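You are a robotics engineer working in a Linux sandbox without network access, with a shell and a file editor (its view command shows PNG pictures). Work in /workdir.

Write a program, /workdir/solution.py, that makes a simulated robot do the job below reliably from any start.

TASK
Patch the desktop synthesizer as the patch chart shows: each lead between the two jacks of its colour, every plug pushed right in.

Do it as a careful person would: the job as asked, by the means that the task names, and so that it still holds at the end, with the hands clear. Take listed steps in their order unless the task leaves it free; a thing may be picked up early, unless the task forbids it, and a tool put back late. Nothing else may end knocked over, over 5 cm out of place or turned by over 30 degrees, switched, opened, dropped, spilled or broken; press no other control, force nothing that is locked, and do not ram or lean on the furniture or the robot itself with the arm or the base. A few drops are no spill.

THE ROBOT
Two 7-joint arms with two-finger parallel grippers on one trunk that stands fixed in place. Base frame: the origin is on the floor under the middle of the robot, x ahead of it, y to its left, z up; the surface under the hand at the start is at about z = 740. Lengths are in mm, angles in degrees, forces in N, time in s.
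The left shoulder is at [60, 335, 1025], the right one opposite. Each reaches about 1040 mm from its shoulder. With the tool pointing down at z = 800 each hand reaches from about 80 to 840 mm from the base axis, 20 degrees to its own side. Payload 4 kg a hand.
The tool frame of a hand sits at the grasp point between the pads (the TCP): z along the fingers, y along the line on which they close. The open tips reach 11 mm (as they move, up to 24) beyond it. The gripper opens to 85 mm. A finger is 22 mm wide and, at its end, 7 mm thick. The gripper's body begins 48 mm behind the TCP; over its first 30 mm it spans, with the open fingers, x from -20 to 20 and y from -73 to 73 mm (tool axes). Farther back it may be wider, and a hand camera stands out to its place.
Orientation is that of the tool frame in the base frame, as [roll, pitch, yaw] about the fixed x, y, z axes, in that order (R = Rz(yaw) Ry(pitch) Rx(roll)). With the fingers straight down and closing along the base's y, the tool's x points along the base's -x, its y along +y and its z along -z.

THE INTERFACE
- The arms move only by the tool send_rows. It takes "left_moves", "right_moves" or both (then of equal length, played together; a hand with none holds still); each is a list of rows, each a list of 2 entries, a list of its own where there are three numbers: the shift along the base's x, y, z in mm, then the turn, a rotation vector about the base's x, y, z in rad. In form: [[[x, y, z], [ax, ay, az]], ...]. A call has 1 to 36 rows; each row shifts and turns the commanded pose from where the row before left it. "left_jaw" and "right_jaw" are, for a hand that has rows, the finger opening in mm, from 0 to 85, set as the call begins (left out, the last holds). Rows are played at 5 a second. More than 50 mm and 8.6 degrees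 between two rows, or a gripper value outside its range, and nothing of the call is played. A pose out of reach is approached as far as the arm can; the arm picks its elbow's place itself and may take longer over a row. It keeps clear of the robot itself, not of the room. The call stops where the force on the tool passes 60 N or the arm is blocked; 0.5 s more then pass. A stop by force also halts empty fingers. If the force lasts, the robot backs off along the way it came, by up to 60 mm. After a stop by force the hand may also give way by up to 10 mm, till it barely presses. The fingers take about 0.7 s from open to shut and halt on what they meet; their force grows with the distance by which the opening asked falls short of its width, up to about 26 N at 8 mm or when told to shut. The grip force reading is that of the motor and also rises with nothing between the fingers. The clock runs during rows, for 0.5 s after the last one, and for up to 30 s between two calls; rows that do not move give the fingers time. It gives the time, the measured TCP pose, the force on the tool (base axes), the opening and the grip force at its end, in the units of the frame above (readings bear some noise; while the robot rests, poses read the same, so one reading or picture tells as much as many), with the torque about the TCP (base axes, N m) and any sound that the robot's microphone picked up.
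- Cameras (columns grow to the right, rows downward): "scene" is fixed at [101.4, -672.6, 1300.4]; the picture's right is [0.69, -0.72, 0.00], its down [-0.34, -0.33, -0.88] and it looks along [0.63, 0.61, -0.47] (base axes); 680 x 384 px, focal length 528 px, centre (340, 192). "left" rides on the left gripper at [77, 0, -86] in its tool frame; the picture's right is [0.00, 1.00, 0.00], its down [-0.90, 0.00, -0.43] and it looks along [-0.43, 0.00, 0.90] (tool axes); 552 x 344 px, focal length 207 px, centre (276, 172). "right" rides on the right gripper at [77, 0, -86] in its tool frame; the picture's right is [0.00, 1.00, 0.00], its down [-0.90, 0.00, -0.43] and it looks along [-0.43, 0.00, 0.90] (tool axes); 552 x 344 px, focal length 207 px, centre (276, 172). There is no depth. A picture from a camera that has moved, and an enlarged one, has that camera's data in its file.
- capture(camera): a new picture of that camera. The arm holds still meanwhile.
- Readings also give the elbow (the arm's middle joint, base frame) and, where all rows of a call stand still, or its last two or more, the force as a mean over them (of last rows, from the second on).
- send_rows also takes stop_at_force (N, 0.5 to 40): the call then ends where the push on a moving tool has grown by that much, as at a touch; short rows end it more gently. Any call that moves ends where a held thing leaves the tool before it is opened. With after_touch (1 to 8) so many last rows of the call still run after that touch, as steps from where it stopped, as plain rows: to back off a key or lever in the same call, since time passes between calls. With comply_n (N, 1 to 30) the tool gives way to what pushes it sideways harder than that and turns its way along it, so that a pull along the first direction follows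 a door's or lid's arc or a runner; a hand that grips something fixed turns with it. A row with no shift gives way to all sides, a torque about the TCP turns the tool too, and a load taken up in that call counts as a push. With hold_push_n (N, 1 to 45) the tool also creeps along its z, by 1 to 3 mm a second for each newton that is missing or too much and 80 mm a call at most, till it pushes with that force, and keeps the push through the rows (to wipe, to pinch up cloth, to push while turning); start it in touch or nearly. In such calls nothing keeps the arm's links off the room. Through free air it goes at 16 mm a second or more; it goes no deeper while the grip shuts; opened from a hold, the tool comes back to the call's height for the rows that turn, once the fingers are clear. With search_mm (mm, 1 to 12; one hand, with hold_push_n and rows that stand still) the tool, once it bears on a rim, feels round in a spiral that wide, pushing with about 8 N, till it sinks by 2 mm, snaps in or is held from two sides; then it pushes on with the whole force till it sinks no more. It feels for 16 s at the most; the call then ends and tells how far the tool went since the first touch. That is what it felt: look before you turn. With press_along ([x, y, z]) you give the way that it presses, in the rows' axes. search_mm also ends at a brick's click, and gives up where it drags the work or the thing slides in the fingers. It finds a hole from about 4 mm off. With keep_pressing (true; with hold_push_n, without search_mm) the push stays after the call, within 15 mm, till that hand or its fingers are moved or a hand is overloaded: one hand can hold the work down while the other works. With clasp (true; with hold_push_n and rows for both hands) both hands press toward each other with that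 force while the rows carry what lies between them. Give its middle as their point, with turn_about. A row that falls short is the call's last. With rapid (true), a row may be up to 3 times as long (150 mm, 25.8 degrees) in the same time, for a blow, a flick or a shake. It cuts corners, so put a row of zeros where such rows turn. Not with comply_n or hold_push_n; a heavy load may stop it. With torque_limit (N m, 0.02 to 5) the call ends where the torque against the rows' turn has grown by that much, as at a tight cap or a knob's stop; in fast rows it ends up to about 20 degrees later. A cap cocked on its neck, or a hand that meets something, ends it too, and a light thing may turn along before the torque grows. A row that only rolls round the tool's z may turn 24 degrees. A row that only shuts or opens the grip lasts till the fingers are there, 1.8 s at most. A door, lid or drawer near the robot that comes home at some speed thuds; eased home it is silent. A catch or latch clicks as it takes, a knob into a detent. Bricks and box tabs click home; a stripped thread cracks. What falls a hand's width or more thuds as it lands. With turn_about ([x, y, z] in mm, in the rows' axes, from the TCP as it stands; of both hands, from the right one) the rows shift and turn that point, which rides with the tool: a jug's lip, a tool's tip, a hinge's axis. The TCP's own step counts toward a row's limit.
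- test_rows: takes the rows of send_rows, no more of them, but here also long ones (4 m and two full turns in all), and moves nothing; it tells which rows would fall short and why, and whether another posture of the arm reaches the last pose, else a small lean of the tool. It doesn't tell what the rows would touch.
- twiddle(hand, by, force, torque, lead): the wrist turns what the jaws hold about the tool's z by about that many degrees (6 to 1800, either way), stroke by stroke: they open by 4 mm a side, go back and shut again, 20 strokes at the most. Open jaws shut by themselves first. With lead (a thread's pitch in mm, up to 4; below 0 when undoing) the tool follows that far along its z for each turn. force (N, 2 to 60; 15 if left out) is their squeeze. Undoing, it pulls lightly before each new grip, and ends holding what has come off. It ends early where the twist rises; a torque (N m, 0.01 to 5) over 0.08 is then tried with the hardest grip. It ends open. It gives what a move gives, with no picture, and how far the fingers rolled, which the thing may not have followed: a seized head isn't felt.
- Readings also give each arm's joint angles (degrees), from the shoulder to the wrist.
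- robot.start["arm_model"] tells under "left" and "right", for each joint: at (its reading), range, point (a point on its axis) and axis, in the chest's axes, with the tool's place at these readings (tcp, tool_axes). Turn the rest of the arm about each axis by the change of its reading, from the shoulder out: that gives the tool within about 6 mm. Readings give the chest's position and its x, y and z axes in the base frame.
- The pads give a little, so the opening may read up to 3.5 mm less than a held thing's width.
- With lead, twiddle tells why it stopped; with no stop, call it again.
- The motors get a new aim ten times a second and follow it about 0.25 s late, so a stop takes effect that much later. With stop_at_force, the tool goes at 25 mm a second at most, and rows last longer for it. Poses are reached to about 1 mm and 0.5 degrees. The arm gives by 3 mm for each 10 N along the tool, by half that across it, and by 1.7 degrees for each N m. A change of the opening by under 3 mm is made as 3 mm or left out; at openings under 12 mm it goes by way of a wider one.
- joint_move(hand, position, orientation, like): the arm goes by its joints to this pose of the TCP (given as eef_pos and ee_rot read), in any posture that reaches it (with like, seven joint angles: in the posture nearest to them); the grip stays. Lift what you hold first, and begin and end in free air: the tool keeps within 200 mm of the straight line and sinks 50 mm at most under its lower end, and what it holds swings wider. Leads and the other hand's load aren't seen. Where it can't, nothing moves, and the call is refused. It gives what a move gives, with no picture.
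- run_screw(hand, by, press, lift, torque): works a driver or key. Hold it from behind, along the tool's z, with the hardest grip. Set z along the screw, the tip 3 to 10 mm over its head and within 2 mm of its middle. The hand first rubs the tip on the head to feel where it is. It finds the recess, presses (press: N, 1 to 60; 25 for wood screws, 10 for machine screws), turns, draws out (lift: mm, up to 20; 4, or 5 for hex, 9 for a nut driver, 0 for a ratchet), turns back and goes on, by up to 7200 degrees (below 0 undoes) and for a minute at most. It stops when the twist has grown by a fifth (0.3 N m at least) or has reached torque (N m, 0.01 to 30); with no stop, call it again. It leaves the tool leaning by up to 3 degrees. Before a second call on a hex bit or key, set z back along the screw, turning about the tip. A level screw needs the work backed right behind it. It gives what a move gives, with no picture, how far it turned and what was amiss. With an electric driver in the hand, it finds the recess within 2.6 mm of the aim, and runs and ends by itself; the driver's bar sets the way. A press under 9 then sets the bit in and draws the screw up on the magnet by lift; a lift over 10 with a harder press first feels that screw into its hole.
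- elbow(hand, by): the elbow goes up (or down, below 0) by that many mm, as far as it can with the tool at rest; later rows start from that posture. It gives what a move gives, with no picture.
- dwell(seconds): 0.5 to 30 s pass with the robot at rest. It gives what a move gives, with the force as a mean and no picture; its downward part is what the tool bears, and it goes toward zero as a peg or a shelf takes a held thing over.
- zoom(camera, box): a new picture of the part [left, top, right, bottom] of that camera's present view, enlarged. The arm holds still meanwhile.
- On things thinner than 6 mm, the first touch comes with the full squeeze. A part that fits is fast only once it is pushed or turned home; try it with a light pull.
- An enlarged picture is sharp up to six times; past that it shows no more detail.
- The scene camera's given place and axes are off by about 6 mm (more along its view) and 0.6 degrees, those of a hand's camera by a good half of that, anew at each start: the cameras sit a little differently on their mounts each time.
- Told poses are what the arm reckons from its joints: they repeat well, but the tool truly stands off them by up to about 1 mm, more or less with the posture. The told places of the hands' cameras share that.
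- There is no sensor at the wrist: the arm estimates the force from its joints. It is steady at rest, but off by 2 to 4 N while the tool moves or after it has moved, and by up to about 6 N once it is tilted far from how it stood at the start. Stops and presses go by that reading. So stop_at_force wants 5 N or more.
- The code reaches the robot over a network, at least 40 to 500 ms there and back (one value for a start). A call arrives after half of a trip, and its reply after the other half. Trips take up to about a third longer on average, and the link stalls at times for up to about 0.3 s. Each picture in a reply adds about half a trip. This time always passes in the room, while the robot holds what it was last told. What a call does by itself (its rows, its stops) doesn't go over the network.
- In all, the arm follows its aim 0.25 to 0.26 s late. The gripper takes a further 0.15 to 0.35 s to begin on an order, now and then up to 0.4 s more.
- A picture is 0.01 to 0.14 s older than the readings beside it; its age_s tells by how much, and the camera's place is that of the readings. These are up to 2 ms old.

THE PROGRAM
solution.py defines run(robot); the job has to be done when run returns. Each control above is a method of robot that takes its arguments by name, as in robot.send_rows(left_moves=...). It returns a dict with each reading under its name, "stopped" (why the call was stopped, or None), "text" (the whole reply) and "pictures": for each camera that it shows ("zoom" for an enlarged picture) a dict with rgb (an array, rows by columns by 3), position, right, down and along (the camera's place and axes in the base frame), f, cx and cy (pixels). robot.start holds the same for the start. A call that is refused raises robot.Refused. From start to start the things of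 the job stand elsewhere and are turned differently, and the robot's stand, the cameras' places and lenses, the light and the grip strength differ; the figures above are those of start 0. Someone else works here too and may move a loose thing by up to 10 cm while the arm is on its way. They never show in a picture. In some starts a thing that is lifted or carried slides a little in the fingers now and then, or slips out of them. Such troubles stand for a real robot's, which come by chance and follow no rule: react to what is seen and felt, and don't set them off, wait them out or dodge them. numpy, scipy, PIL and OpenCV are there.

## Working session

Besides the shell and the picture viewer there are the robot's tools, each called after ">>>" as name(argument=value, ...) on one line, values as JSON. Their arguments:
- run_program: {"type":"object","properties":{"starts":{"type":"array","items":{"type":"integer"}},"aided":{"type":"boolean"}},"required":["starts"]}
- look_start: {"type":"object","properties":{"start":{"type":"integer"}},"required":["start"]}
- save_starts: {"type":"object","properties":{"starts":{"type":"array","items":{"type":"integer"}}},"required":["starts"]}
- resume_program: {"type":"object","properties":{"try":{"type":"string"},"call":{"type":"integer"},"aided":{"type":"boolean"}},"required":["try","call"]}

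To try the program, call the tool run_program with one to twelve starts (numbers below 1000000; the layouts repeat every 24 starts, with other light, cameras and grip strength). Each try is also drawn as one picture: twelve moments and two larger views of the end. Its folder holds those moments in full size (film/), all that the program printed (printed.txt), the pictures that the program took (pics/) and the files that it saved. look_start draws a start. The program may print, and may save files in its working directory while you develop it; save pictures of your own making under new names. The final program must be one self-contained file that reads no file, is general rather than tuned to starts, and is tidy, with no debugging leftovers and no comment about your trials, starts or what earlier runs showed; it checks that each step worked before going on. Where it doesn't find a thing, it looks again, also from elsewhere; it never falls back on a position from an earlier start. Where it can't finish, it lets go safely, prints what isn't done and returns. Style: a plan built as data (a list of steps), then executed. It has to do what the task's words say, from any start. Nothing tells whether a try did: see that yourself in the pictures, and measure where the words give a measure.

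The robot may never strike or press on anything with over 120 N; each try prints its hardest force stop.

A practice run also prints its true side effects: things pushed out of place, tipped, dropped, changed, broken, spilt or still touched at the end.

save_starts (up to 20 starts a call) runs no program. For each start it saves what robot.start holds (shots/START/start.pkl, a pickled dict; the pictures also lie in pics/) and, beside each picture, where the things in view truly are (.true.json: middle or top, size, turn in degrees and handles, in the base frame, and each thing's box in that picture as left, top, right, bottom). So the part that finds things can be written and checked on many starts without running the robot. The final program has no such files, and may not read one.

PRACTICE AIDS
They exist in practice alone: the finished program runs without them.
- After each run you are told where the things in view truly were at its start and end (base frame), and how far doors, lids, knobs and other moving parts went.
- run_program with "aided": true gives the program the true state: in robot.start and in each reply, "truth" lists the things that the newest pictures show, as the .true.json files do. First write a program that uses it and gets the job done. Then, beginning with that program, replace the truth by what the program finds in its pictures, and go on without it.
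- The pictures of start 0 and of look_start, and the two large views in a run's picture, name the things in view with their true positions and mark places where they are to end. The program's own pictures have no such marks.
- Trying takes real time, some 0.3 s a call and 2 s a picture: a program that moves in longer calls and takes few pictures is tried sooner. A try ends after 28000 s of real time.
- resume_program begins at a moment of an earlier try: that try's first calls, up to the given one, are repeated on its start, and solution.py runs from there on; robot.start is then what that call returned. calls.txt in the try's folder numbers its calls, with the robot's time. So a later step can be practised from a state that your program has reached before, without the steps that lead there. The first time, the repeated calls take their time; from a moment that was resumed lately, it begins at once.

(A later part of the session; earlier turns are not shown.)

```bash
cd /workdir; sed -n 286,324p s3_job.py; cat s1_vision.py
```

```text
    def ready_pose(self, side):
        return self.near_synth(-70, 80 * side, 225), leaning(-25 * side, 25)

    def take_anew(self, colour, hand):
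        """Lets a plug that lies awkwardly in the fingers dangle from the other hand, and catches it."""
        arms, holder = self.arms, OTHER[hand]
        position, axes = self.hang_pose(holder)
        arms.move({holder: [(position - 90 * UP, axes)]}, 36)
        arms.move({hand: [self.catch_pose(hand, self.hang_point(holder), 30, 70)], holder: [(position, axes)]}, 30)
        arms.grip(hand, 46)
        del self.held[hand]
        self.catch(colour)

    def make_ready(self, colour):
        """Brings both plugs over the synthesizer, each in a grip to plug in from."""
        self.both(self.ready_pose, easing=5)
        self.check_grips()
        for hand in [hand for hand, grip in self.held.items() if not grip.handy]:
            self.take_anew(colour, hand)
            self.both(self.ready_pose, easing=5)
        self.follow_synth()

    # ---- plugging in

    def over(self, hand, jack, offset, grip=None):
        """Pose that holds the plug upright with its tip at an offset from a jack."""
        grip = grip or self.held[hand]
        tip = grip.centre + TO_TIP * grip.axis
        for turn in range(20, 51, 5):
            axes = leaning(-turn * SIDE[hand], np.degrees(np.arctan2(grip.axis[0], grip.axis[2])))
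            if stretch(hand, self.jacks[jack] - axes @ tip, axes) < 690:
                break
        return self.jacks[jack] + offset - axes @ tip, axes

    def depth(self, hand, jack):
        return (self.over(hand, jack, 0)[0] - self.arms.pose(hand)[0])[2]

    def waiting_way(self, hand, jack, busy):
        """Way to where a hand holds its plug while the other hand works at the busy jack."""
"""Patches the desktop synthesizer as its patch chart shows.

One hand lifts a lead by a plug, the other catches the plug that dangles, and each
pushes its plug into the jack that the chart marks with the lead's colour.
Lengths are in mm, angles in degrees, forces in N.
"""
from collections import Counter, namedtuple

import cv2
import numpy as np
from scipy.optimize import least_squares
from scipy.spatial.transform import Rotation, Slerp

UP = np.array([0., 0., 1.])

# The synthesizer: jacks about its middle, front row first, each row from the left.
JACKS = np.array([[x, 157.5 - 35 * column, 0] for x in (-60, -12) for column in range(10)])
PANEL_OVER_BOARD, PANEL_OVER_TABLE = 46.0, 60.0
PANEL_GUESS = np.array([700., 80., 800.])

# A plug, measured from the middle of its body.
RADIUS, HALF_BODY, PIN = 6.0, 12.0, 14.0
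TO_TIP = HALF_BODY + PIN

# The inner corner of an open fingertip on the camera's side, in the tool's axes.
OPEN_FINGERTIP = np.array([11., 41.4, 7.4])

# The chart: where it draws the jacks, on a sheet of 400 by 300, and its inks relative to the paper.
CHART_JACKS = np.array([[57.3 + 31.75 * column, v] for v in (178.5, 133) for column in range(10)])
INKS = {'white': (1.02, 1.04, 1.06), 'green': (.25, .68, .35), 'yellow': (1.01, .88, .22),
        'red': (.87, .26, .24), 'pink': (1.04, .64, .86), 'orange': (1.01, .56, .22),
        'purple': (.57, .34, .82), 'blue': (.24, .42, .89)}
UNUSED_JACK = (.58, .59, .58)

Plug = namedtuple('Plug', 'centre axis score')


# ---------------------------------------------------------------- geometry

def unit(v):
    v = np.asarray(v, float)
    return v / np.linalg.norm(v, axis=-1, keepdims=True)


def ramp(x, low, high):
    return np.clip((x - low) / (high - low), 0, 1)


def about_z(angle):
    return Rotation.from_euler('z', angle, degrees=True).as_matrix()


def heading(angle):
    return about_z(angle)[:, 0]


def bearing(v):
    return float(np.degrees(np.arctan2(v[1], v[0])))


def grid(centre, yaw, half_x, half_y, step):
    """Level grid of points about a centre."""
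    x, y = (np.arange(-round(h / step), round(h / step) + 1) * step for h in (half_x, half_y))
    local = np.stack(np.broadcast_arrays(x[:, None], y[None, :], 0.), -1)
    return np.asarray(centre) + local @ about_z(yaw).T


class View:
    """A picture with its camera, corrected by an error: shift and turn on its mount, shift of its hand."""

    def __init__(self, picture, hand, tool, error):
        self.rgb = picture['rgb'].astype(np.float32)
        self.hand, self.tool, self.f = hand, tool, picture['f']
        self.middle = np.array([picture['cx'], picture['cy']])
        self.told = (np.array(picture['position'], float),
                     np.stack([picture['right'], picture['down'], picture['along']], 1))
        self.correct(error)

    def correct(self, error):
        eye, axes = self.told
        self.eye = eye + axes @ error[:3] + error[6:]
        self.axes = axes @ Rotation.from_rotvec(error[3:6], degrees=True).as_matrix()

    def project(self, points):
        q = (np.asarray(points) - self.eye) @ self.axes
        return self.middle + self.f * q[..., :2] / np.maximum(q[..., 2:], 1e-3)

    def rays(self, pixels):
        q = (np.asarray(pixels) - self.middle) / self.f
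        return unit(np.concatenate([q, np.ones_like(q[..., :1])], -1) @ self.axes.T)

    def sample(self, points, image=None):
        """The picture's values at these places; NaN outside it."""
        image = self.rgb if image is None else image
        pixels = np.clip(self.project(points) - 0.5, -9, 9999).astype(np.float32)
        count = pixels[..., 0].size
        block = np.resize(pixels, (-(-count // 1024), 1024, 2))
        values = cv2.remap(image, block, None, cv2.INTER_LINEAR, borderValue=(np.nan,) * 4)
        return values.reshape(-1, image.shape[2])[:count].reshape(*pixels.shape[:-1], -1)


# ---------------------------------------------------------------- the synthesizer

def find_panel(views):
    """Rough middle and yaw of a dark panel between two red cheeks, or None."""
    best, pose = 1.3, None
    for yaw in range(-14, 15, 2):
        points = grid(PANEL_GUESS, yaw, 260, 480, 2.)
        red, dark = [], []
        for view in views:
            rgb = view.sample(points)
            light = rgb.sum(-1) + 10
            red.append(ramp(rgb[..., 0] / light, 0.45, 0.55))
            dark.append(ramp(light / np.nanpercentile(light, 90), 0.75, 0.6)
                        * ramp(np.ptp(rgb, axis=-1) / (rgb.max(-1) + 5), 0.5, 0.4))
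        red, dark = (np.nan_to_num(np.fmax.reduce(np.array(m))) for m in (red, dark))
        cheek = cv2.blur(red, (4, 94)) - 0.5 * cv2.blur(red, (4, 120))
        score = 2 * np.minimum(np.roll(cheek, 92, 1), np.roll(cheek, -92, 1)) + cv2.blur(dark, (176, 94))
        if score.max() > best:
            best, pose = score.max(), (points[np.unravel_index(score.argmax(), score.shape)], yaw)
    return pose


def jack_response(view, points, step):
    """How much each point of a grid looks like a dark hole in a nut."""
    r = np.hypot(*np.mgrid[-8:8.01:step, -8:8.01:step])
    ring = (ramp(r, 1.5, 2.3) * (1 - 0.65 * ramp(r, 5.1, 5.9))).astype(np.float32)
    grey = np.sqrt(view.sample(points).sum(-1))
    smooth = cv2.GaussianBlur(np.nan_to_num(grey), (0, 0), 0.5 / step)
    response = np.pad(cv2.matchTemplate(smooth, ring, cv2.TM_CCOEFF_NORMED), len(ring) // 2)
    response[cv2.dilate(np.isnan(grey).astype(np.uint8), np.ones_like(ring, np.uint8)) > 0] = 0
    return response


def find_jack_rows(views, centre, yaw, empty):
    """Middle and yaw at which the empty jacks fit the pictures, or None."""
    points = grid(centre, yaw, 110, 200, 0.5)
    response = np.max([jack_response(view, points, 0.5) for view in views], 0)
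    response = np.clip(cv2.dilate(response, np.ones((7, 7), np.uint8)), 0, 1) ** 2
    dx, dy = np.mgrid[-25:25.1, -14:14.1]
    best, pose = 0.3, None
    for turn in np.arange(-4, 4.1, 0.5):
        jacks = JACKS[empty] @ about_z(turn).T
        i = np.rint((dx[..., None] + jacks[:, 0] + 110) * 2).astype(int)
        j = np.rint((dy[..., None] + jacks[:, 1] + 200) * 2).astype(int)
        score = cv2.blur(response[i, j].mean(-1), (3, 3))
        k = np.unravel_index(score.argmax(), score.shape)
        if score[k] > best:
            best, pose = score[k], (centre + about_z(yaw) @ [dx[k], dy[k], 0], yaw + turn)
    return pose


def spot_jacks(view, jacks, within):
    """The empty jacks that show near where they are expected: {number: place}."""
    found = {}
    for number, jack in enumerate(jacks):
        if unit(view.eye - jack)[2] < 0.4:
            continue
        points = grid(jack, 0, 8 + within, 8 + within, 0.25)
        response = jack_response(view, points, 0.25)
        k = np.unravel_index(response.argmax(), response.shape)
        if response[k] > 0.72 and np.abs(points[k] - jack).max() < within - 0.5:
            found[number] = points[k]
    return found


def settle(views, centre, yaw, empty):
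    """Middle and yaw refined on the empty jacks that show, or None where too few do."""
    expected = centre + JACKS @ about_z(yaw).T
    seen = [(number, place) for view in views for number, place in spot_jacks(view, expected, 4).items() if number in empty]
    note('settle', [n for n, _ in seen])  #dev
    if len({number for number, _ in seen}) < 3:
        return None
    numbers, places = map(list, zip(*seen))
    x = least_squares(lambda x: (x[:2] + (JACKS[numbers] @ about_z(x[2]).T - places)[:, :2]).ravel(),
                      [*centre[:2], yaw], loss='soft_l1').x
    return np.r_[x[:2], centre[2]], x[2]


def spot_fingertips(view):
    """Inner corners of the open fingertips, dark against the board: [(true place, pixel)]."""
    position, axes = view.tool
    light = cv2.GaussianBlur(view.rgb.max(-1), (0, 0), 0.7)[..., None]
    y, z = np.mgrid[-12:12:0.2, -12:12:0.2]
    shifts = np.stack([0 * y, y, z], -1).reshape(-1, 1, 3)
    found = []
    for side in (1, -1):
        corner = OPEN_FINGERTIP * [1, side, 1]
        steps = []
        for along, outward in ((np.outer([1, 1.5, 2], [0, side, 0]), [0, 0, 0.45]),
                               (np.outer([3, 6, 9, 12, 15], [-1, 0, 0]), [0, -0.45 * side, 0])):
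            outer, inner = (np.nan_to_num(view.sample(position + (corner + along + shifts + way) @ axes.T, light)[..., 0])
                            for way in (np.array(outward), -np.array(outward)))
            steps.append(((outer - inner) / (outer + inner + 20)).mean(-1))
        score = sum(steps) + np.minimum(*steps)
        if score.max() > 0.8:
            found.append((position + axes @ corner, view.project(position + axes @ (corner + shifts[score.argmax(), 0]))))
    return found


def adjust(views, finger_views, centre, yaw):
    """Fits the panel's pose and the errors of both cameras to the jacks and fingertips seen."""
    expected = centre + JACKS @ about_z(yaw).T
    seen = [spot_jacks(view, expected, 16) for view in views]
    if any(sum(len(s) >= 4 for v, s in zip(views, seen) if v.hand == hand) < 2 for hand in ('left', 'right')):
        return None
    pixels = [view.project(np.reshape(list(s.values()), (-1, 3))) for view, s in zip(views, seen)]
    tips = [(view, place, pixel) for view in finger_views for place, pixel in spot_fingertips(view)]

    def off(view, places, pixel):
        distance = np.linalg.norm(places - view.eye, axis=-1, keepdims=True)
        error = ((view.project(places) - pixel) * distance / view.f / 0.25).ravel()
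        return error / (1 + (error / 3) ** 2) ** 0.25

    def errors(x):
        return {'left': x[4:13], 'right': x[13:22]}

    def misfit(x):
        error = errors(x)
        jacks = x[:3] + JACKS @ about_z(x[3]).T
        terms = [own / np.repeat([2.5, 0.3, 0.8], 3) for own in error.values()]
        for view, numbers, pixel, slack in zip(views, seen, pixels, x[22:].reshape(-1, 6)):
            view.correct(error[view.hand] + np.r_[0, 0, 0, slack])
            terms += [slack / np.repeat([0.05, 0.25], 3), off(view, jacks[list(numbers)], pixel)]
        for view, place, pixel in tips:
            view.correct(error[view.hand])
            terms.append(off(view, place + error[view.hand][6:], pixel))
        return np.concatenate(terms)

    x = least_squares(misfit, np.r_[centre, yaw, np.zeros(18 + 6 * len(views))]).x
    note('adjust', [len(s) for s in seen], len(tips), misfit(x)[-8:], x[:22], misfit(x).std())  #dev
    return (x[:3], x[3], errors(x)) if misfit(x).std() < 1.2 else None


# ---------------------------------------------------------------- the chart

def chart_corners(view):
    """Corners of the largest light sheet in a picture, top left to bottom right, or None."""
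    light = cv2.threshold(cv2.GaussianBlur(view.rgb, (0, 0), 0.8).min(-1).astype(np.uint8), 0, 1, cv2.THRESH_OTSU)[1]
    for operation, size in ((cv2.MORPH_CLOSE, 5), (cv2.MORPH_OPEN, 25)):
        light = cv2.morphologyEx(light, operation, cv2.getStructuringElement(cv2.MORPH_ELLIPSE, (size, size)))
    shapes = cv2.findContours(light, cv2.RETR_EXTERNAL, cv2.CHAIN_APPROX_SIMPLE)[0]
    hull = cv2.convexHull(max(shapes, key=cv2.contourArea)) if shapes else []
    if len(hull) < 5 or cv2.contourArea(hull) < 8000:
        return None
    corners = cv2.approxPolyN(hull.astype(np.float32), 4).reshape(-1, 2)
    if len(corners) != 4:
        return None
    rays = view.rays(corners + 0.5)
    downward = np.argsort(-rays[:, 2] / rays[:, 0])
    return corners[[k for edge in (downward[:2], downward[2:]) for k in sorted(edge, key=lambda k: -bearing(rays[k]))]]


def read_chart(view):
    """({colour: its two jacks}, the paper's colour), or None where the chart isn't clear."""
    corners = chart_corners(view)
    if corners is None:
        return None
    warp = cv2.getPerspectiveTransform(corners, np.float32([[0, 0], [400, 0], [0, 300], [400, 300]]))
    sheet = cv2.warpPerspective(view.rgb, warp, (400, 300))
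    v, u = np.mgrid[:300, :400]
    terms = np.stack([np.ones_like(u), u, v, u * u, u * v, v * v], -1).astype(float)
    paper = margin = (abs(u - 200) > 168) | (abs(v - 120) > 94)
    for _ in range(12):
        white = np.maximum(terms @ np.linalg.lstsq(terms[paper], sheet[paper], rcond=None)[0], 1)
        paper = margin & ((sheet / white).mean(-1) > 0.975) & ((sheet / white).min(-1) > 0.9)
    names, inks = [*INKS, None], np.array([*INKS.values(), UNUSED_JACK])
    distance = np.linalg.norm(cv2.blur(sheet / white, (7, 7))[:, :, None] - inks, axis=-1)
    share = np.tile(np.linspace(0, 1, 10), 2)[:, None]
    ends = np.stack(np.meshgrid(*[np.arange(-10, 11, 2)] * 4), -1).reshape(-1, 1, 4)
    u, v = np.rint(CHART_JACKS + ends[..., :2] * (1 - share) + ends[..., 2:] * share).astype(int).transpose(2, 0, 1)
    best = distance.min(-1)[v, u].mean(-1).argmin()
    patch = {}
    for number, marker in enumerate(distance[v[best], u[best]]):
        if marker.min() > 0.3:
            return None
        patch.setdefault(names[marker.argmin()], []).append(number)
    patch.pop(None, None)
    complete = patch and all(len(pair) == 2 for pair in patch.values())
    return (patch, np.median(white, (0, 1))) if complete else None


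# ---------------------------------------------------------------- plugs

# Outline of a plug as (along the pin, across): body sides, strain relief, front rim, rear rim.
SIDES = np.array([(s, k * r) for s, r in [(10, 6), (6, 6), (2, 6), (-2, 6), (-6, 6), (-10, 6), (-15, 3.7), (-18, 3.2)]
                  for k in (-1, 1)])
RIMS = np.array([(12, -4), (12, -1.5), (12, 1.5), (12, 4), (-12, -5.1), (-12, 5.1)])
CORE = np.array([(s, x) for s in (-9, -3, 3, 9) for x in (-3, 0, 3)])
PARTS = np.array([0, 1] * 6 + [3, 4] * 2 + [2] * 4 + [3, 4])[:, None] == np.arange(5)


def chroma(rgb):
    r, g, b = np.moveaxis(np.asarray(rgb), -1, 0)
    return ((r - g) / 2 ** .5 + 1j * (r + g - 2 * b) / 6 ** .5) / (r + g + b + 0.03)


def colour_map(view, colour, paper):
    """Per pixel: two chroma values, the lightness, and the likeness to a lead's colour."""
    rgb = cv2.GaussianBlur(view.rgb, (0, 0), 0.8) / paper
    tint, light = chroma(rgb), rgb.mean(-1)
    if colour == 'white':
        like = ramp(abs(tint), 0.075, 0.04) * ramp(light, 0.2, 0.45)
    else:
        q = tint / chroma(INKS[colour])
        like = ramp(abs(np.angle(q)), 0.40, 0.22) * ramp(abs(q), 0.38, 0.6) * ramp(rgb.max(-1), 0.03, 0.08)
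    return np.dstack([tint.real, tint.imag, 0.12 * np.log(light + 0.05), like]).astype(np.float32)


def outline(eye, centre, axis, gap):
    """Points in a plug's body, just inside its outline and just outside, as seen from the eye."""
    centre, axis = centre[..., None, :], axis[..., None, :]
    sight = unit(centre - eye)
    across = unit(np.cross(axis, sight))
    ahead, depth = np.cross(sight, across), np.cross(across, axis)
    depth = depth * np.sign(np.sum(depth * ahead, -1, keepdims=True))

    def place(table):
        return centre + table[:, :1] * axis + table[:, 1:] * across

    end = np.sign(RIMS[:, :1])
    edge = np.concatenate([place(SIDES), place(RIMS) + end * depth * np.sqrt(RADIUS ** 2 - RIMS[:, 1:] ** 2)], -2)
    outward = np.concatenate([np.sign(SIDES[:, 1:]) * across, end * ahead], -2)
    return place(CORE), edge - gap * outward, edge + gap * outward


def plug_score(maps, centre, axis, gap):
    """How well plugs at these poses explain the pictures, about 0.5 to 0.8 for a true one."""
    total = 0
    for view, image in maps:
        core, inner, outer = (view.sample(points, image) for points in outline(view.eye, centre, axis, gap))
        own = core[..., :3].mean(-2, keepdims=True)
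        step = np.linalg.norm(outer[..., :3] - own, axis=-1) - np.linalg.norm(inner[..., :3] - own, axis=-1)
        parts = np.nan_to_num(step / (abs(step) + 0.04)) @ (PARTS / PARTS.sum(0))
        total = total + np.nan_to_num(core[..., 3]).mean(-1) * (0.6 * parts.mean(-1) + 0.4 * parts.min(-1))
    return total / len(maps)


def fit_plug(maps, centre, axis, shifts, tilts):
    """Refines a plug's pose; shifts and tilts span how far off its centre and axis may be."""
    shifts, tilts = np.reshape(shifts, (-1, 3)), np.reshape(tilts, (-1, 3))
    rng, k = np.random.default_rng(0), len(shifts)
    mean = np.zeros(k + len(tilts))
    spread = np.eye(len(mean))
    for gap in np.geomspace(2.0, 0.6, 9):
        x = rng.multivariate_normal(mean, spread, 400)
        score = plug_score(maps, centre + x[:, :k] @ shifts, unit(axis + x[:, k:] @ tilts), gap)
        best = x[np.argsort(-score)[:40]]
        mean, spread = best.mean(0), 1.5 * np.cov(best.T).reshape(spread.shape) + 0.05 * spread
    centre, axis = centre + mean[:k] @ shifts, unit(axis + mean[k:] @ tilts)
    return Plug(centre, axis, float(plug_score(maps, centre, axis, 1.5)))


def lying_plugs(maps, centre, half_x, half_y):
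    """Plugs that lie level at the height of this centre and near it, the clearest first."""
    view, image = maps[0]
    points = grid(centre, 0, half_x, half_y, 1.5)
    like = np.nan_to_num(view.sample(points, image)[..., 3])
    x, y = np.mgrid[-18:19, -18:19] * 1.5
    angles, responses = np.arange(0, 360, 15), []
    for angle in angles:
        c, s, _ = heading(angle)
        along, across = x * c + y * s, abs(y * c - x * s)
        inside = (abs(along) < 12) & (across < 5.5) | (along <= -12) & (along > -22) & (across < 2.5)
        around = ((abs(along + 1) < 21) & (across < 11) & ~((abs(along) < 14) & (across < 7.5))
                  & ~((along < 0) & (across < 5)))
        responses.append(cv2.filter2D(like, -1, (inside / inside.sum() - around / around.sum()).astype(np.float32)))
    response, turn, found = np.max(responses, 0), np.argmax(responses, 0), []
    for _ in range(5):
        k = np.unravel_index(response.argmax(), response.shape)
        if response[k] < 0.3:
            break
        response[np.linalg.norm(points - points[k], axis=-1) < 11] = 0
        axis = heading(angles[turn[k]])
        plug = max((fit_plug(maps, points[k], way * axis, 2 * np.eye(3)[:2], 0.15 * np.cross(UP, axis))
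                    for way in (1, -1)), key=lambda p: p.score)
        if plug.score > 0.3 and all(np.linalg.norm(plug.centre - p.centre) > 10 for p in found):
            found.append(plug)
    return sorted(found, key=lambda p: -p.score)


def rim_height(view, jack):
    """How far the plug in a jack stands out, by the light rim round its top; None where no rim shows."""
    light = np.log(view.rgb.sum(-1, keepdims=True) + 10)
    arc = np.array([heading(bearing(view.eye - jack) + angle) for angle in range(-50, 51, 10)])
    outs = np.arange(-4, 10, 0.1)
    rim, below = (view.sample(jack + radius * arc + (2 * HALF_BODY - down + outs[:, None, None]) * UP, light)[..., 0]
                  for radius, down in ((RADIUS - 0.7, 0.1), (RADIUS - 0.1, 1.8)))
    step = np.percentile(np.nan_to_num(rim - below), 35, axis=1)
    return float(outs[step.argmax()]) if step.max() > 0.55 else None


def hanging_plug(maps, guess):
    """The plug that hangs pin down near the guess."""
    level, upright = np.arange(-80, 81, 4.), np.arange(-48, 49, 4.)
    points = guess + np.stack(np.meshgrid(level, level, upright), -1).reshape(-1, 3)
    like = sum(np.nan_to_num(view.sample(points, image)[:, 3]) for view, image in maps)
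    points = points[np.argsort(-like)[:6000]]
    score = plug_score(maps, points, np.tile(-UP, (len(points), 1)), 3.)
    return fit_plug(maps, points[score.argmax()], -UP, 2.5 * np.eye(3), 0.06 * np.eye(3)[:2])
```

```bash
cd /workdir; cat sm.sh; echo; cat t41.py; python3 t41.py 2>&1 | tail -50; ./sm.sh 036 400
```

```text
#!/bin/bash
for r in runs/$1*; do echo -n "${r#runs/}: "; grep -h "^SAY\|^SETBACK" $r/log.txt | sed 's/^SAY//; s/^SETBACK.*fingers/[LOST]/; s/^SETBACK.*was sent/[STUCK]/; s/^SETBACK.*no longer.*/[GONE]/; s/^SETBACK.*at rest/[NOHANG]/; s/^SETBACK.*its jack/[NOHOLE]/' | tr '\n' ' ' | sed 's/  */ /g' | cut -c1-${2:-1100}; echo; done

import glob,pickle,numpy as np,os,re
for d in sorted(glob.glob('runs/0[234]*_start*')):
    if not os.path.exists(d+'/views.pkl') or not os.path.exists(d+'/log.txt'): continue
    log=open(d+'/log.txt').read()
    steps=re.findall(r'^===== (.*)$',log,re.M)
    n=sum(s.startswith('plug_in') for s in steps)
    if n<3: continue
    first={}; picked=set(); ev=None; last={}
    with open(d+'/views.pkl','rb') as f:
        while not ev:
            try: v=pickle.load(f)
            except Exception: break
            st=v.get('step','')
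            if st.startswith(('catch','make','plug')): picked.add(st.split()[1])
            for t in v.get('truth') or []:
                c=t['name'].split()[0]
                if 'plug' not in t['name'] or c in picked: continue
                p=np.array(t['centre']); old=first.setdefault(c,[])
                dd=min([np.linalg.norm(p-q) for q in old],default=99)
                if dd>10:
                    if len(old)<2 and abs(p[2]-760)<1 and (not old or abs(dd-38)<2): old.append(p)
                    else: ev=(st,c,last.get(c))
                else: last[c]=st
    th=re.search(r'THUD',log)
    thud=re.findall(r'^===== (.*)$',log[:th.start()],re.M)[-1] if th else None
    if ev or thud:
        k=lambda s: sum(x.startswith('plug_in') for x in steps[:steps.index(s)+1]) if s in steps else -1
        print(d[5:],n,'ev',ev and (ev[1],'ok@',k(ev[2]),'bad@',k(ev[0]),ev[0]),'thud',thud and (k(thud),thud))
    else: print(d[5:],n,'-',end='; ')
026_start10 16 -; 026_start27 16 -; 026_start61 16 -; 026_start8 8 ev ('orange', 'ok@', 0, 'bad@', 0, 'pick yellow') thud None
027_start0 14 ev ('green', 'ok@', 12, 'bad@', 12, 'catch white') thud None
027_start10 12 ev ('red', 'ok@', 6, 'bad@', 6, 'catch blue') thud (6, 'catch blue')
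027_start17 16 -; 027_start22 16 -; 027_start27 16 -; 027_start5 16 -; 027_start61 16 -; 029_start100 17 -; 029_start101 16 -; 029_start102 8 ev ('orange', 'ok@', 8, 'bad@', 8, 'plug_in white 10') thud (8, 'plug_in white 10')
029_start103 16 -; 029_start105 16 -; 029_start106 16 -; 029_start96 17 -; 029_start97 16 -; 029_start98 10 ev ('green', 'ok@', 8, 'bad@', 8, 'catch orange') thud (8, 'pick orange')
029_start99 16 -; 036_start122 8 ev ('orange', 'ok@', 5, 'bad@', 5, 'plug_in red 2') thud (5, 'plug_in red 2')
036_start124 16 -; 036_start126 8 ev ('orange', 'ok@', 6, 'bad@', 6, 'catch white') thud (6, 'catch white')
036_start128 16 -; 036_start131 16 -; 036_start132 16 -; 036_start133 16 -; 036_start134 16 -; 036_start135 16 -; 036_start143 10 ev ('orange', 'ok@', 10, 'bad@', 10, 'plug_in green 14') thud (10, 'pick orange')
036_start146 16 -; 037_start122 6 -; 037_start124 6 -; 037_start126 6 -; 049_start122 8 -; 049_start124 8 -; 049_start126 8 -; 049_start143 8 -; 049_start146 8 -; 049_start98 8 ev ('orange', 'ok@', 6, 'bad@', 6, 'plug_in red 16') thud (6, 'plug_in red 16')
036_start122:  yel 8 pS16 h0.2 yer 5 s 12 px19 px21 pS20 TW(gr 0 28) TW(or 0 8) h0.0 pul 8 pS15 TW(gr 1 30) TW(or 1 8) h-0.3 pur 11 pS10 pS14 h-0.5 rel 8 pS14 pS20 TW(bl 5 4) TW(gr 17 176) TW(or 13 177) h-0.3 THUD rer 9 px9 pS7 pS11 pS15 h-0.5 whr 11 pS13 pS17 TW(or 8 40) h-0.1 whl 1 s 8 pS17 TW(bl 18 4) TW(bl 11 8) TW(or 11 11) h0.1 [GONE] [GONE] [GONE] [GONE] SETBACK the green lead was not found SETBACK the g

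036_start124:  yel 10 pS14 pS21 h0.4 yer 8 px12 px14 px17 pS20 TW(bl 0 4) TW(gr 0 165) TW(or 0 106) h-0.2 pul 9 pS15 TW(bl 0 5) TW(gr 0 167) TW(or 0 107) h0.1 pur 11 pS12 pS15 h-0.4 rel 9 pS15 h0.0 rer 9 pS11 pS16 h-0.3 whr 3 s 11 pS9 pS13 pS17 h-0.2 whl 6 pS8 pS12 pS18 h0.5 grl 4 s 12 px23 pS18 h0.2 grr 9 pS9 pS13 pS17 h-0.4 pir 9 pS12 pS17 h0.1 pil 1 s 9 px20 pS21 h0.9 RE px15 px20 px24 px26 h0.6 bll 11 pS18 

036_start126:  yel 9 pS18 h0.0 yer 10 pS16 h-0.5 pul 1 s 10 pS16 h-0.4 pur 10 pS13 pS18 h-0.8 rel 7 pS13 pS19 h-0.3 rer 10 pS13 pS18 h-0.6 THUD THUD whr 10 pS13 pS17 h-0.8 whl 6 pS15 TW(bl 11 9) h-0.1 [GONE] [GONE] [GONE] [GONE] THUD SETBACK the green lead was not found SETBACK the green lead was not found SETBACK the green lead was not found SETBACK the green lead was not found SETBACK the green lead was not f

036_start128:  yel 10 pS17 h-0.1 yer 10 px10 pS10 pS13 pS16 h0.0 pul 1 s 10 px24 px28 h4.1 h5.0 RE pS16 h0.0 pur 9 px10 pS9 pS14 h-0.2 rel 1 s 11 px28 TW(or 1 5) h3.7(5) h5.3(5) RE pS13 pS20 TW(or 0 4) h0.1 rer 10 pS15 TW(bl 5 2) h-0.2 whr 10 pS14 pS17 h-0.4 whl 9 pS14 pS19 h0.1 grl 11 pS17 h-0.5 grr 9 pS7 pS10 pS14 h-0.1 pir 10 pS18 h0.1 pil 10 pS21 h0.6 bll 8 px23 px25 pS20 h-0.4 blr 7 px13 pS13 pS17 h0.0 orl

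036_start131:  yel 10 pS14 h0.8 RE px16 px23 px29 h0.9 yer 10 pS10 pS15 h-0.2 pul 9 pS12 pS18 h0.6 pur 10 pS12 pS17 h-0.5 rel 8 pS13 pS19 h0.5 rer 10 pS11 pS15 h-0.2 whr 7 px12 pS11 pS14 TW(gr 1 46) h-0.5 whl 1 s 9 px22 px24 pS21 TW(gr 0 110) h-0.4 grl 2 s 10 pS14 pS18 h0.6 grr 8 pS11 pS14 h-0.2 pir 8 pS12 pS17 h0.1 pil 2 s 9 px20 pS19 h0.9 RE px16 px21 px24 px29 TW(bl 1 175) h0.4 bll 4 s 12 px24 px29 h4.3(5) h

036_start132:  yel 8 pS15 h-0.3 yer 10 pS10 pS15 h-0.4 pul 8 pS13 pS17 h-0.2 pur 11 pS12 pS17 TW(bl 2 1) h0.0 rel 8 pS13 pS19 h-0.4 rer 10 pS12 pS17 h0.0 whr 10 pS17 h0.1 whl 7 pS12 pS17 h-0.2 grl 11 pS15 h-0.3 grr 8 pS12 pS16 h-0.1 pir 8 pS15 h-0.3 pil 3 s 12 px22 px23 px27 h4.0 h4.9 RE pS10 pS15 h-0.1 bll 5 s 16 pS22 h1.0(1) RE px10 px15 px19 px24 h-0.1 blr 0 s 9 px19 px22 px26 pS17 h-0.2 orl 12 pS16 h-0.3 or

036_start133:  yel 1 s 8 pS10 pS15 h-0.1 yer 7 px14 px18 pS17 h-0.3 pul 1 s 10 pS12 pS17 h-0.1 pur 10 pS14 h-0.3 rel 2 s 11 px18 pS17 h-0.5 rer 9 pS13 pS18 h-0.4 whr 10 pS13 pS18 h-0.2 whl 9 pS12 pS17 h-0.1 grl 10 pS14 pS16 TW(or 0 172) h0.3(1) grr 8 pS11 pS16 TW(or 0 171) h-0.3 pir 7 pS16 h0.1 pil 2 s 9 px16 pS16 TW(or 0 57) h-0.3 bll 8 pS9 pS14 pS17 TW(or 0 64) h-0.1 blr 7 pS11 pS16 h-0.4 orl 8 pS10 pS15 h-0.

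036_start134:  yel 10 pS15 h0.1 yer 9 pS12 pS16 h0.0 pul 9 pS12 pS18 h-0.2 pur 10 pS14 pS19 TW(bl 1 170) h-0.2 rel 6 pS10 pS15 TW(bl 1 7) h-0.1 rer 9 pS11 pS16 h0.0 whr 11 pS11 pS16 h-0.1 whl 9 pS12 pS18 h-0.1 grl 9 pS15 TW(bl 0 176) h0.0 grr 8 pS10 pS14 h0.1 pir 9 pS12 pS18 TW(bl 0 8) h0.0 pil 6 px14 px18 px19 pS22 TW(bl 0 9) h0.4 bll 10 pS20 h-0.1 blr 8 pS13 pS18 h-0.1 orl 9 pS14 pS19 h0.2 orr 6 px11 pS9 pS15

036_start135:  yel 1 s 9 pS17 h-0.2 yer 9 pS9 pS13 pS17 h-0.3 pul 0 s 10 pS15 h-0.1 pur 3 s 11 pS12 pS17 h-0.7 rel 1 s 10 pS26 h-0.4 rer 10 pS10 pS14 h-0.6 whr 10 pS10 pS15 h0.2 whl 9 pS13 pS18 h0.0 grl 8 pS16 h-0.2 grr 8 pS10 pS15 h-0.3 pir 1 s 10 px25 px28 TW(bl 4 3) h4.2 h4.6 RE pS13 pS16 h-0.1 pil -1 s 6 px19 px21 px26 pS26 h-0.1 bll 8 px19 pS16 h-0.2 blr 8 pS11 pS17 h-0.5 orl 9 pS15 h-0.2 orr 8 pS10 pS15 h

036_start137: SETBACK the chart could not be read 

036_start143:  yel 1 s 7 pS18 h0.0 yer 9 px16 px17 pS18 h1.4(2) RE px11 px14 px17 px21 h0.2 pul 1 s 9 pS15 h-0.3 pur 10 pS14 pS18 h-0.5 rel 1 s 9 pS16 h-0.4 rer 9 pS14 pS18 h-0.4 whr 10 pS12 pS16 h-0.5 whl 1 s 10 pS21 h-0.3 grl 10 pS18 h-0.4 grr 8 pS13 pS17 TW(bl 7 0) TW(or 14 14) h-0.3 [GONE] [GONE] [GONE] [GONE] THUD [GONE] [GONE] [GONE] [GONE] SETBACK the blue lead was not found SETBACK the blue lead was not

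036_start146:  yel 10 pS15 h-0.5 yer 10 px11 pS8 pS12 pS15 h-0.3 pul 9 pS12 pS17 h-0.5 pur 2 s 10 pS7 pS11 pS14 h-0.6 rel 9 pS16 h-0.1 rer 10 pS7 pS11 pS14 h-0.4 whr 10 pS15 h-0.4 whl 9 px19 pS17 h-0.7 grl 11 pS23 h-0.5 grr 9 pS8 pS12 pS16 h-0.1 pir 8 pS11 pS16 h0.1 pil 1 s 9 pS14 h0.0 bll 10 pS14 h-0.9 blr 9 pS8 pS13 pS17 h-0.3 orl 9 pS16 h-0.1 orr 9 pS9 pS15 h-0.2 
```

```bash
cd /workdir; cat e19.py; cat t40.py; cat t38.py; ls runs/029_start100; nproc
```

```text
def twitch(job): pass
def run(robot):
    job = Job(Counted(robot)); arms = job.arms
    execute(job, SURVEY)
    scene = View(robot.start['pictures']['scene'], None, None, np.zeros(9))
    px = scene.project([job.near_synth(x, y, -46) for x in (-175, 175) for y in (200, 465)])
    box = [int(v) for v in (*np.clip(px.min(0) - 4, 0, [670, 374]), *np.clip(px.max(0) + 4, 10, [680, 384]))]
    def spy(tag):
        r = robot.zoom(camera='scene', box=box); p = r['pictures']['zoom']
        with open('spy.pkl', 'ab') as f:
            pickle.dump(dict(tag=tag, step=_STEP[0], t=arms.reading.get('time'), meta={k: v for k, v in p.items() if k != 'rgb'}, png=cv2.imencode('.png', p['rgb'])[1], centre=job.centre, yaw=job.yaw,
                             F={h: arms.reading.get(h + '_force') for h in SIDE}, truth=[(t['name'][:2], *t['centre'], t['yaw']) for t in r.get('truth') or [] if 'plug' in t['name']]), f)
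    send = arms.send
    def spying(rows, jaws=None, **o):
        send(rows, jaws, **o)
        import sys
        names = [sys._getframe(k).f_code.co_name for k in range(1, 4)]
        name = next((n for n in names if n not in ('move', 'go', 'shift', 'grip', 'both')), '?')
        if name in ('pick', 'find_hole', 'push', 'loosen', 'regrip', 'bring', 'park', 'make_ready'):
            spy(name + ''.join(h[0] for h in rows) + ('*' if 'search_mm' in o else '') + ('!' if arms.heard('snap') else ''))
    arms.send = spying
    spy('start')
    plan = job.plan()[:20]
    execute(job, plan)
    finish()
from t38 import *
def twitches(S):
    j=S[0]['meta']; c=S[0]['centre'][:2]; a=np.radians(S[0]['yaw']); ex=np.array([np.cos(a),np.sin(a)]); ey=np.array([-ex[1],ex[0]])
    W=lambda x,y,z:np.r_[c+x*ex+y*ey,z]
    raw=[N.gaussian_filter(img(s).astype(np.float32),(1.2,1.2,0)) for s in S]
    L=[np.log(r+12) for r in raw]
    ims=[im-N.gaussian_filter(im,(4,4,0)) for im in L]
    bad=[N.binary_dilation(N.binary_opening(np.abs(r-raw[0]).max(2)>45,iterations=6),iterations=14) for r in raw]
    masks={}
    for k,x in enumerate((-114,-38,38,114)):
        for s in (-1,1):
            for y in (225,280,335,390):
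                m=np.zeros(ims[0].shape[:2],np.uint8)
                cv2.fillPoly(m,[proj(j,[W(x+s*1,y,757),W(x+s*1,y+55,757),W(x+s*37,y+55,757),W(x+s*37,y,757)]).round().astype(np.int32)],1)
                P=W(x,y,757); masks[k,s,y]=(m>0,proj(j,P+np.r_[ex,0])-proj(j,P))
    R=[]
    for i in range(1,len(S)):
        gy,gx=np.gradient((ims[i]+ims[i-1])/2,axis=(0,1)); d=ims[i]-ims[i-1]; b=bad[i]|bad[i-1]; r=np.zeros(4)
        for (k,s,y),(m,v) in masks.items():
            if (m&b).sum()>0.2*m.sum(): continue
            g=(gx*v[0]+gy*v[1])[m&~b]
            r[k]=max(r[k],abs((g*d[m&~b]).sum()/(g*g).sum()))
        R.append((r,b.mean()))
    return R
if __name__=='__main__':
  for run in sys.argv[1:]:
    S=load(run); R=twitches(S); print(run,len(S),'median',np.median([r for r,_ in R]).round(3))
    n=0
    for i,(r,b) in enumerate(R,1):
        s=S[i]
        if r.max()>0.13 and n<14:
            n+=1;h='left' if 'l' in s['tag'].rstrip('*!')[-1:] else 'right'
            print('  ',i,s['step'][-9:].ljust(9),s['tag'][-9:].ljust(9),r,np.round(S[i-1]['F'][h]).astype(int),np.round(s['F'][h]).astype(int))
import cv2,sys,pickle,numpy as np
from scipy import ndimage as N
np.set_printoptions(precision=2,suppress=True,linewidth=200)
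def load(run):
    out=[]
    with open(f'runs/{run}/spy.pkl','rb') as f:
        while True:
            try: out.append(pickle.load(f))
            except EOFError: return out
def proj(j,P):
    d=np.asarray(P,float)-j['position']; z=d@np.array(j['along'])
    return np.stack([j['cx']+j['f']*(d@np.array(j['right']))/z, j['cy']+j['f']*(d@np.array(j['down']))/z],-1)
def img(s): return cv2.imdecode(s['png'],1)
def track(S):
    j=S[0]['meta']; c=S[0]['centre'][:2]; a=np.radians(S[0]['yaw']); ex=np.array([np.cos(a),np.sin(a)]); ey=np.array([-ex[1],ex[0]])
    W=lambda x,y,z:np.r_[c+x*ex+y*ey,z]
    parts=dict(front=((-180,-148),(230,430),750,ex),back=((148,180),(260,430),754,ex),end=((-140,140),(440,470),754,ey),
               loop=((-140,140),(370,425),757,ex),mid=((-140,140),(300,350),757,ex),plug=((-140,140),(225,265),760,ex))
    raw=[N.gaussian_filter(img(s).astype(float),(1.5,1.5,0)) for s in S]
    ims=[im-N.gaussian_filter(im,(6,6,0)) for im in raw]
    gy,gx=np.gradient(ims[0],axis=(0,1))
    out={}
    bad=[N.binary_dilation(N.binary_opening(np.abs(r-raw[0]).max(2)>35,iterations=3),iterations=14) for r in raw]
    for k,(xs,ys,z,e) in parts.items():
        m=np.zeros(ims[0].shape[:2],np.uint8)
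        cv2.fillPoly(m,[proj(j,[W(xs[0],ys[0],z),W(xs[0],ys[1],z),W(xs[1],ys[1],z),W(xs[1],ys[0],z)]).round().astype(np.int32)],1)
        P=W(np.mean(xs),np.mean(ys),z); v=proj(j,P+np.r_[e,0])-proj(j,P)
        G=gx*v[0]+gy*v[1]; r=[]
        for im,b in zip(ims,bad):
            mm=(m>0)&~b; g=G[mm]
            r.append(-(g*(im-ims[0])[mm]).sum()/(g*g).sum() if mm.sum()>0.3*m.sum() else np.nan)
        out[k]=np.array(r)
    return out
if __name__=='__main__':
    S=load(sys.argv[1]); o=track(S); a,b=(int(v) for v in sys.argv[2:4]) if len(sys.argv)>2 else (0,999)
    print(' '*30,*o)
    for i,s in list(enumerate(S))[a:b]:
        h='left' if 'l' in s['tag'].rstrip('*!')[-1:] else 'right'
        F=s['F'][h]
        print(i,s['step'][-9:].ljust(9),s['tag'][-9:].ljust(9),*[('%5.2f'%v[i] if np.isfinite(v[i]) else '    .') for v in o.values()],np.round(F).astype(int) if F is not None else '',*[int(t[4]) for t in sorted(s['truth']) if t[0] in('gr','bl','or','pi') and abs((t[4]+90)%180-90)>5])
calls.txt
film
film.png
log.txt
pics
printed.txt
solution.py
states.pkl
views.pkl
2
```

```bash
cd /workdir; python3 t40.py 049_start98 049_start122 2>&1 | cut -c1-220 | head -70
```

```text
049_start98 72 median 0.043
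   6  yellow 1 bringlr   [0.05 0.04 0.07 0.14] [1 2 1] [-1  1  2]
   27  purple 5 pushl     [0.03 0.14 0.04 0.06] [ 1 -3 18] [ 0 -1 -2]
   28  purple 5 loosenl   [0.2  0.07 0.16 0.03] [ 0 -1 -2] [-2  0 -2]
   50 in red 16 pushr!    [0.24 0.04 0.02 0.03] [-3  0  7] [-1  3 18]
   51 in red 16 pushr     [2.37 2.72 1.59 0.06] [-1  3 18] [-2  2  7]
   52 in red 16 loosenr   [1.43 0.75 0.   0.41] [-2  2  7] [0 2 1]
   53 in red 16 parkr     [1.59 0.78 0.06 0.4 ] [0 2 1] [-1  0  1]
   54 ick white pickr     [0.13 0.17 1.63 0.09] [-1  0  1] [-2  2  1]
   55 ick white pickr     [0.07 0.13 1.93 0.12] [-2  2  1] [-2  2 -1]
   56 ick white pickr     [0.18 0.14 1.94 3.65] [-2  2 -1] [-2  3  1]
   57 ick white pickr     [0.22 0.6  0.98 0.34] [-2  3  1] [-1  1  0]
   58 ady white e_readylr [0.2  0.56 0.83 0.3 ] [-1  1  0] [-1  1  0]
   59 n white 3 bringrl   [0.07 0.18 0.07 0.62] [-2 -1 -1] [-4 -2 -2]
   60 n white 3 ind_holer [0.09 0.25 0.17 0.46] [0 2 1] [1 3 8]
049_start122 91 median 0.019
   22 yellow 12 pushr     [0.02 0.21 0.43 0.02] [0 0 0] [-1 -1 11]
   24 yellow 12 pushr     [0.02 0.01 0.02 0.21] [-2 -2 12] [-1 -2 15]
   25 yellow 12 pushr     [0.02 0.02 0.18 0.03] [-1 -2 15] [-2 -2 18]
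   26 yellow 12 pushr     [0.2  0.01 0.06 0.04] [-2 -2 18] [ 0 -2  1]
   49 purple 19 pushr!    [0.02 0.17 0.05 0.02] [-2 -1  6] [ 2 -2 16]
   60 _in red 2 pushl!    [0.15 0.01 0.04 0.02] [-1 -1  2] [ 2 -1 16]
   61 _in red 2 pushl     [0.01 0.26 0.03 0.05] [ 2 -1 16] [ 2 -1 -1]
   66 in red 16 pushr     [0.02 0.01 0.17 0.03] [ 1  0 -1] [ 2  1 13]
```

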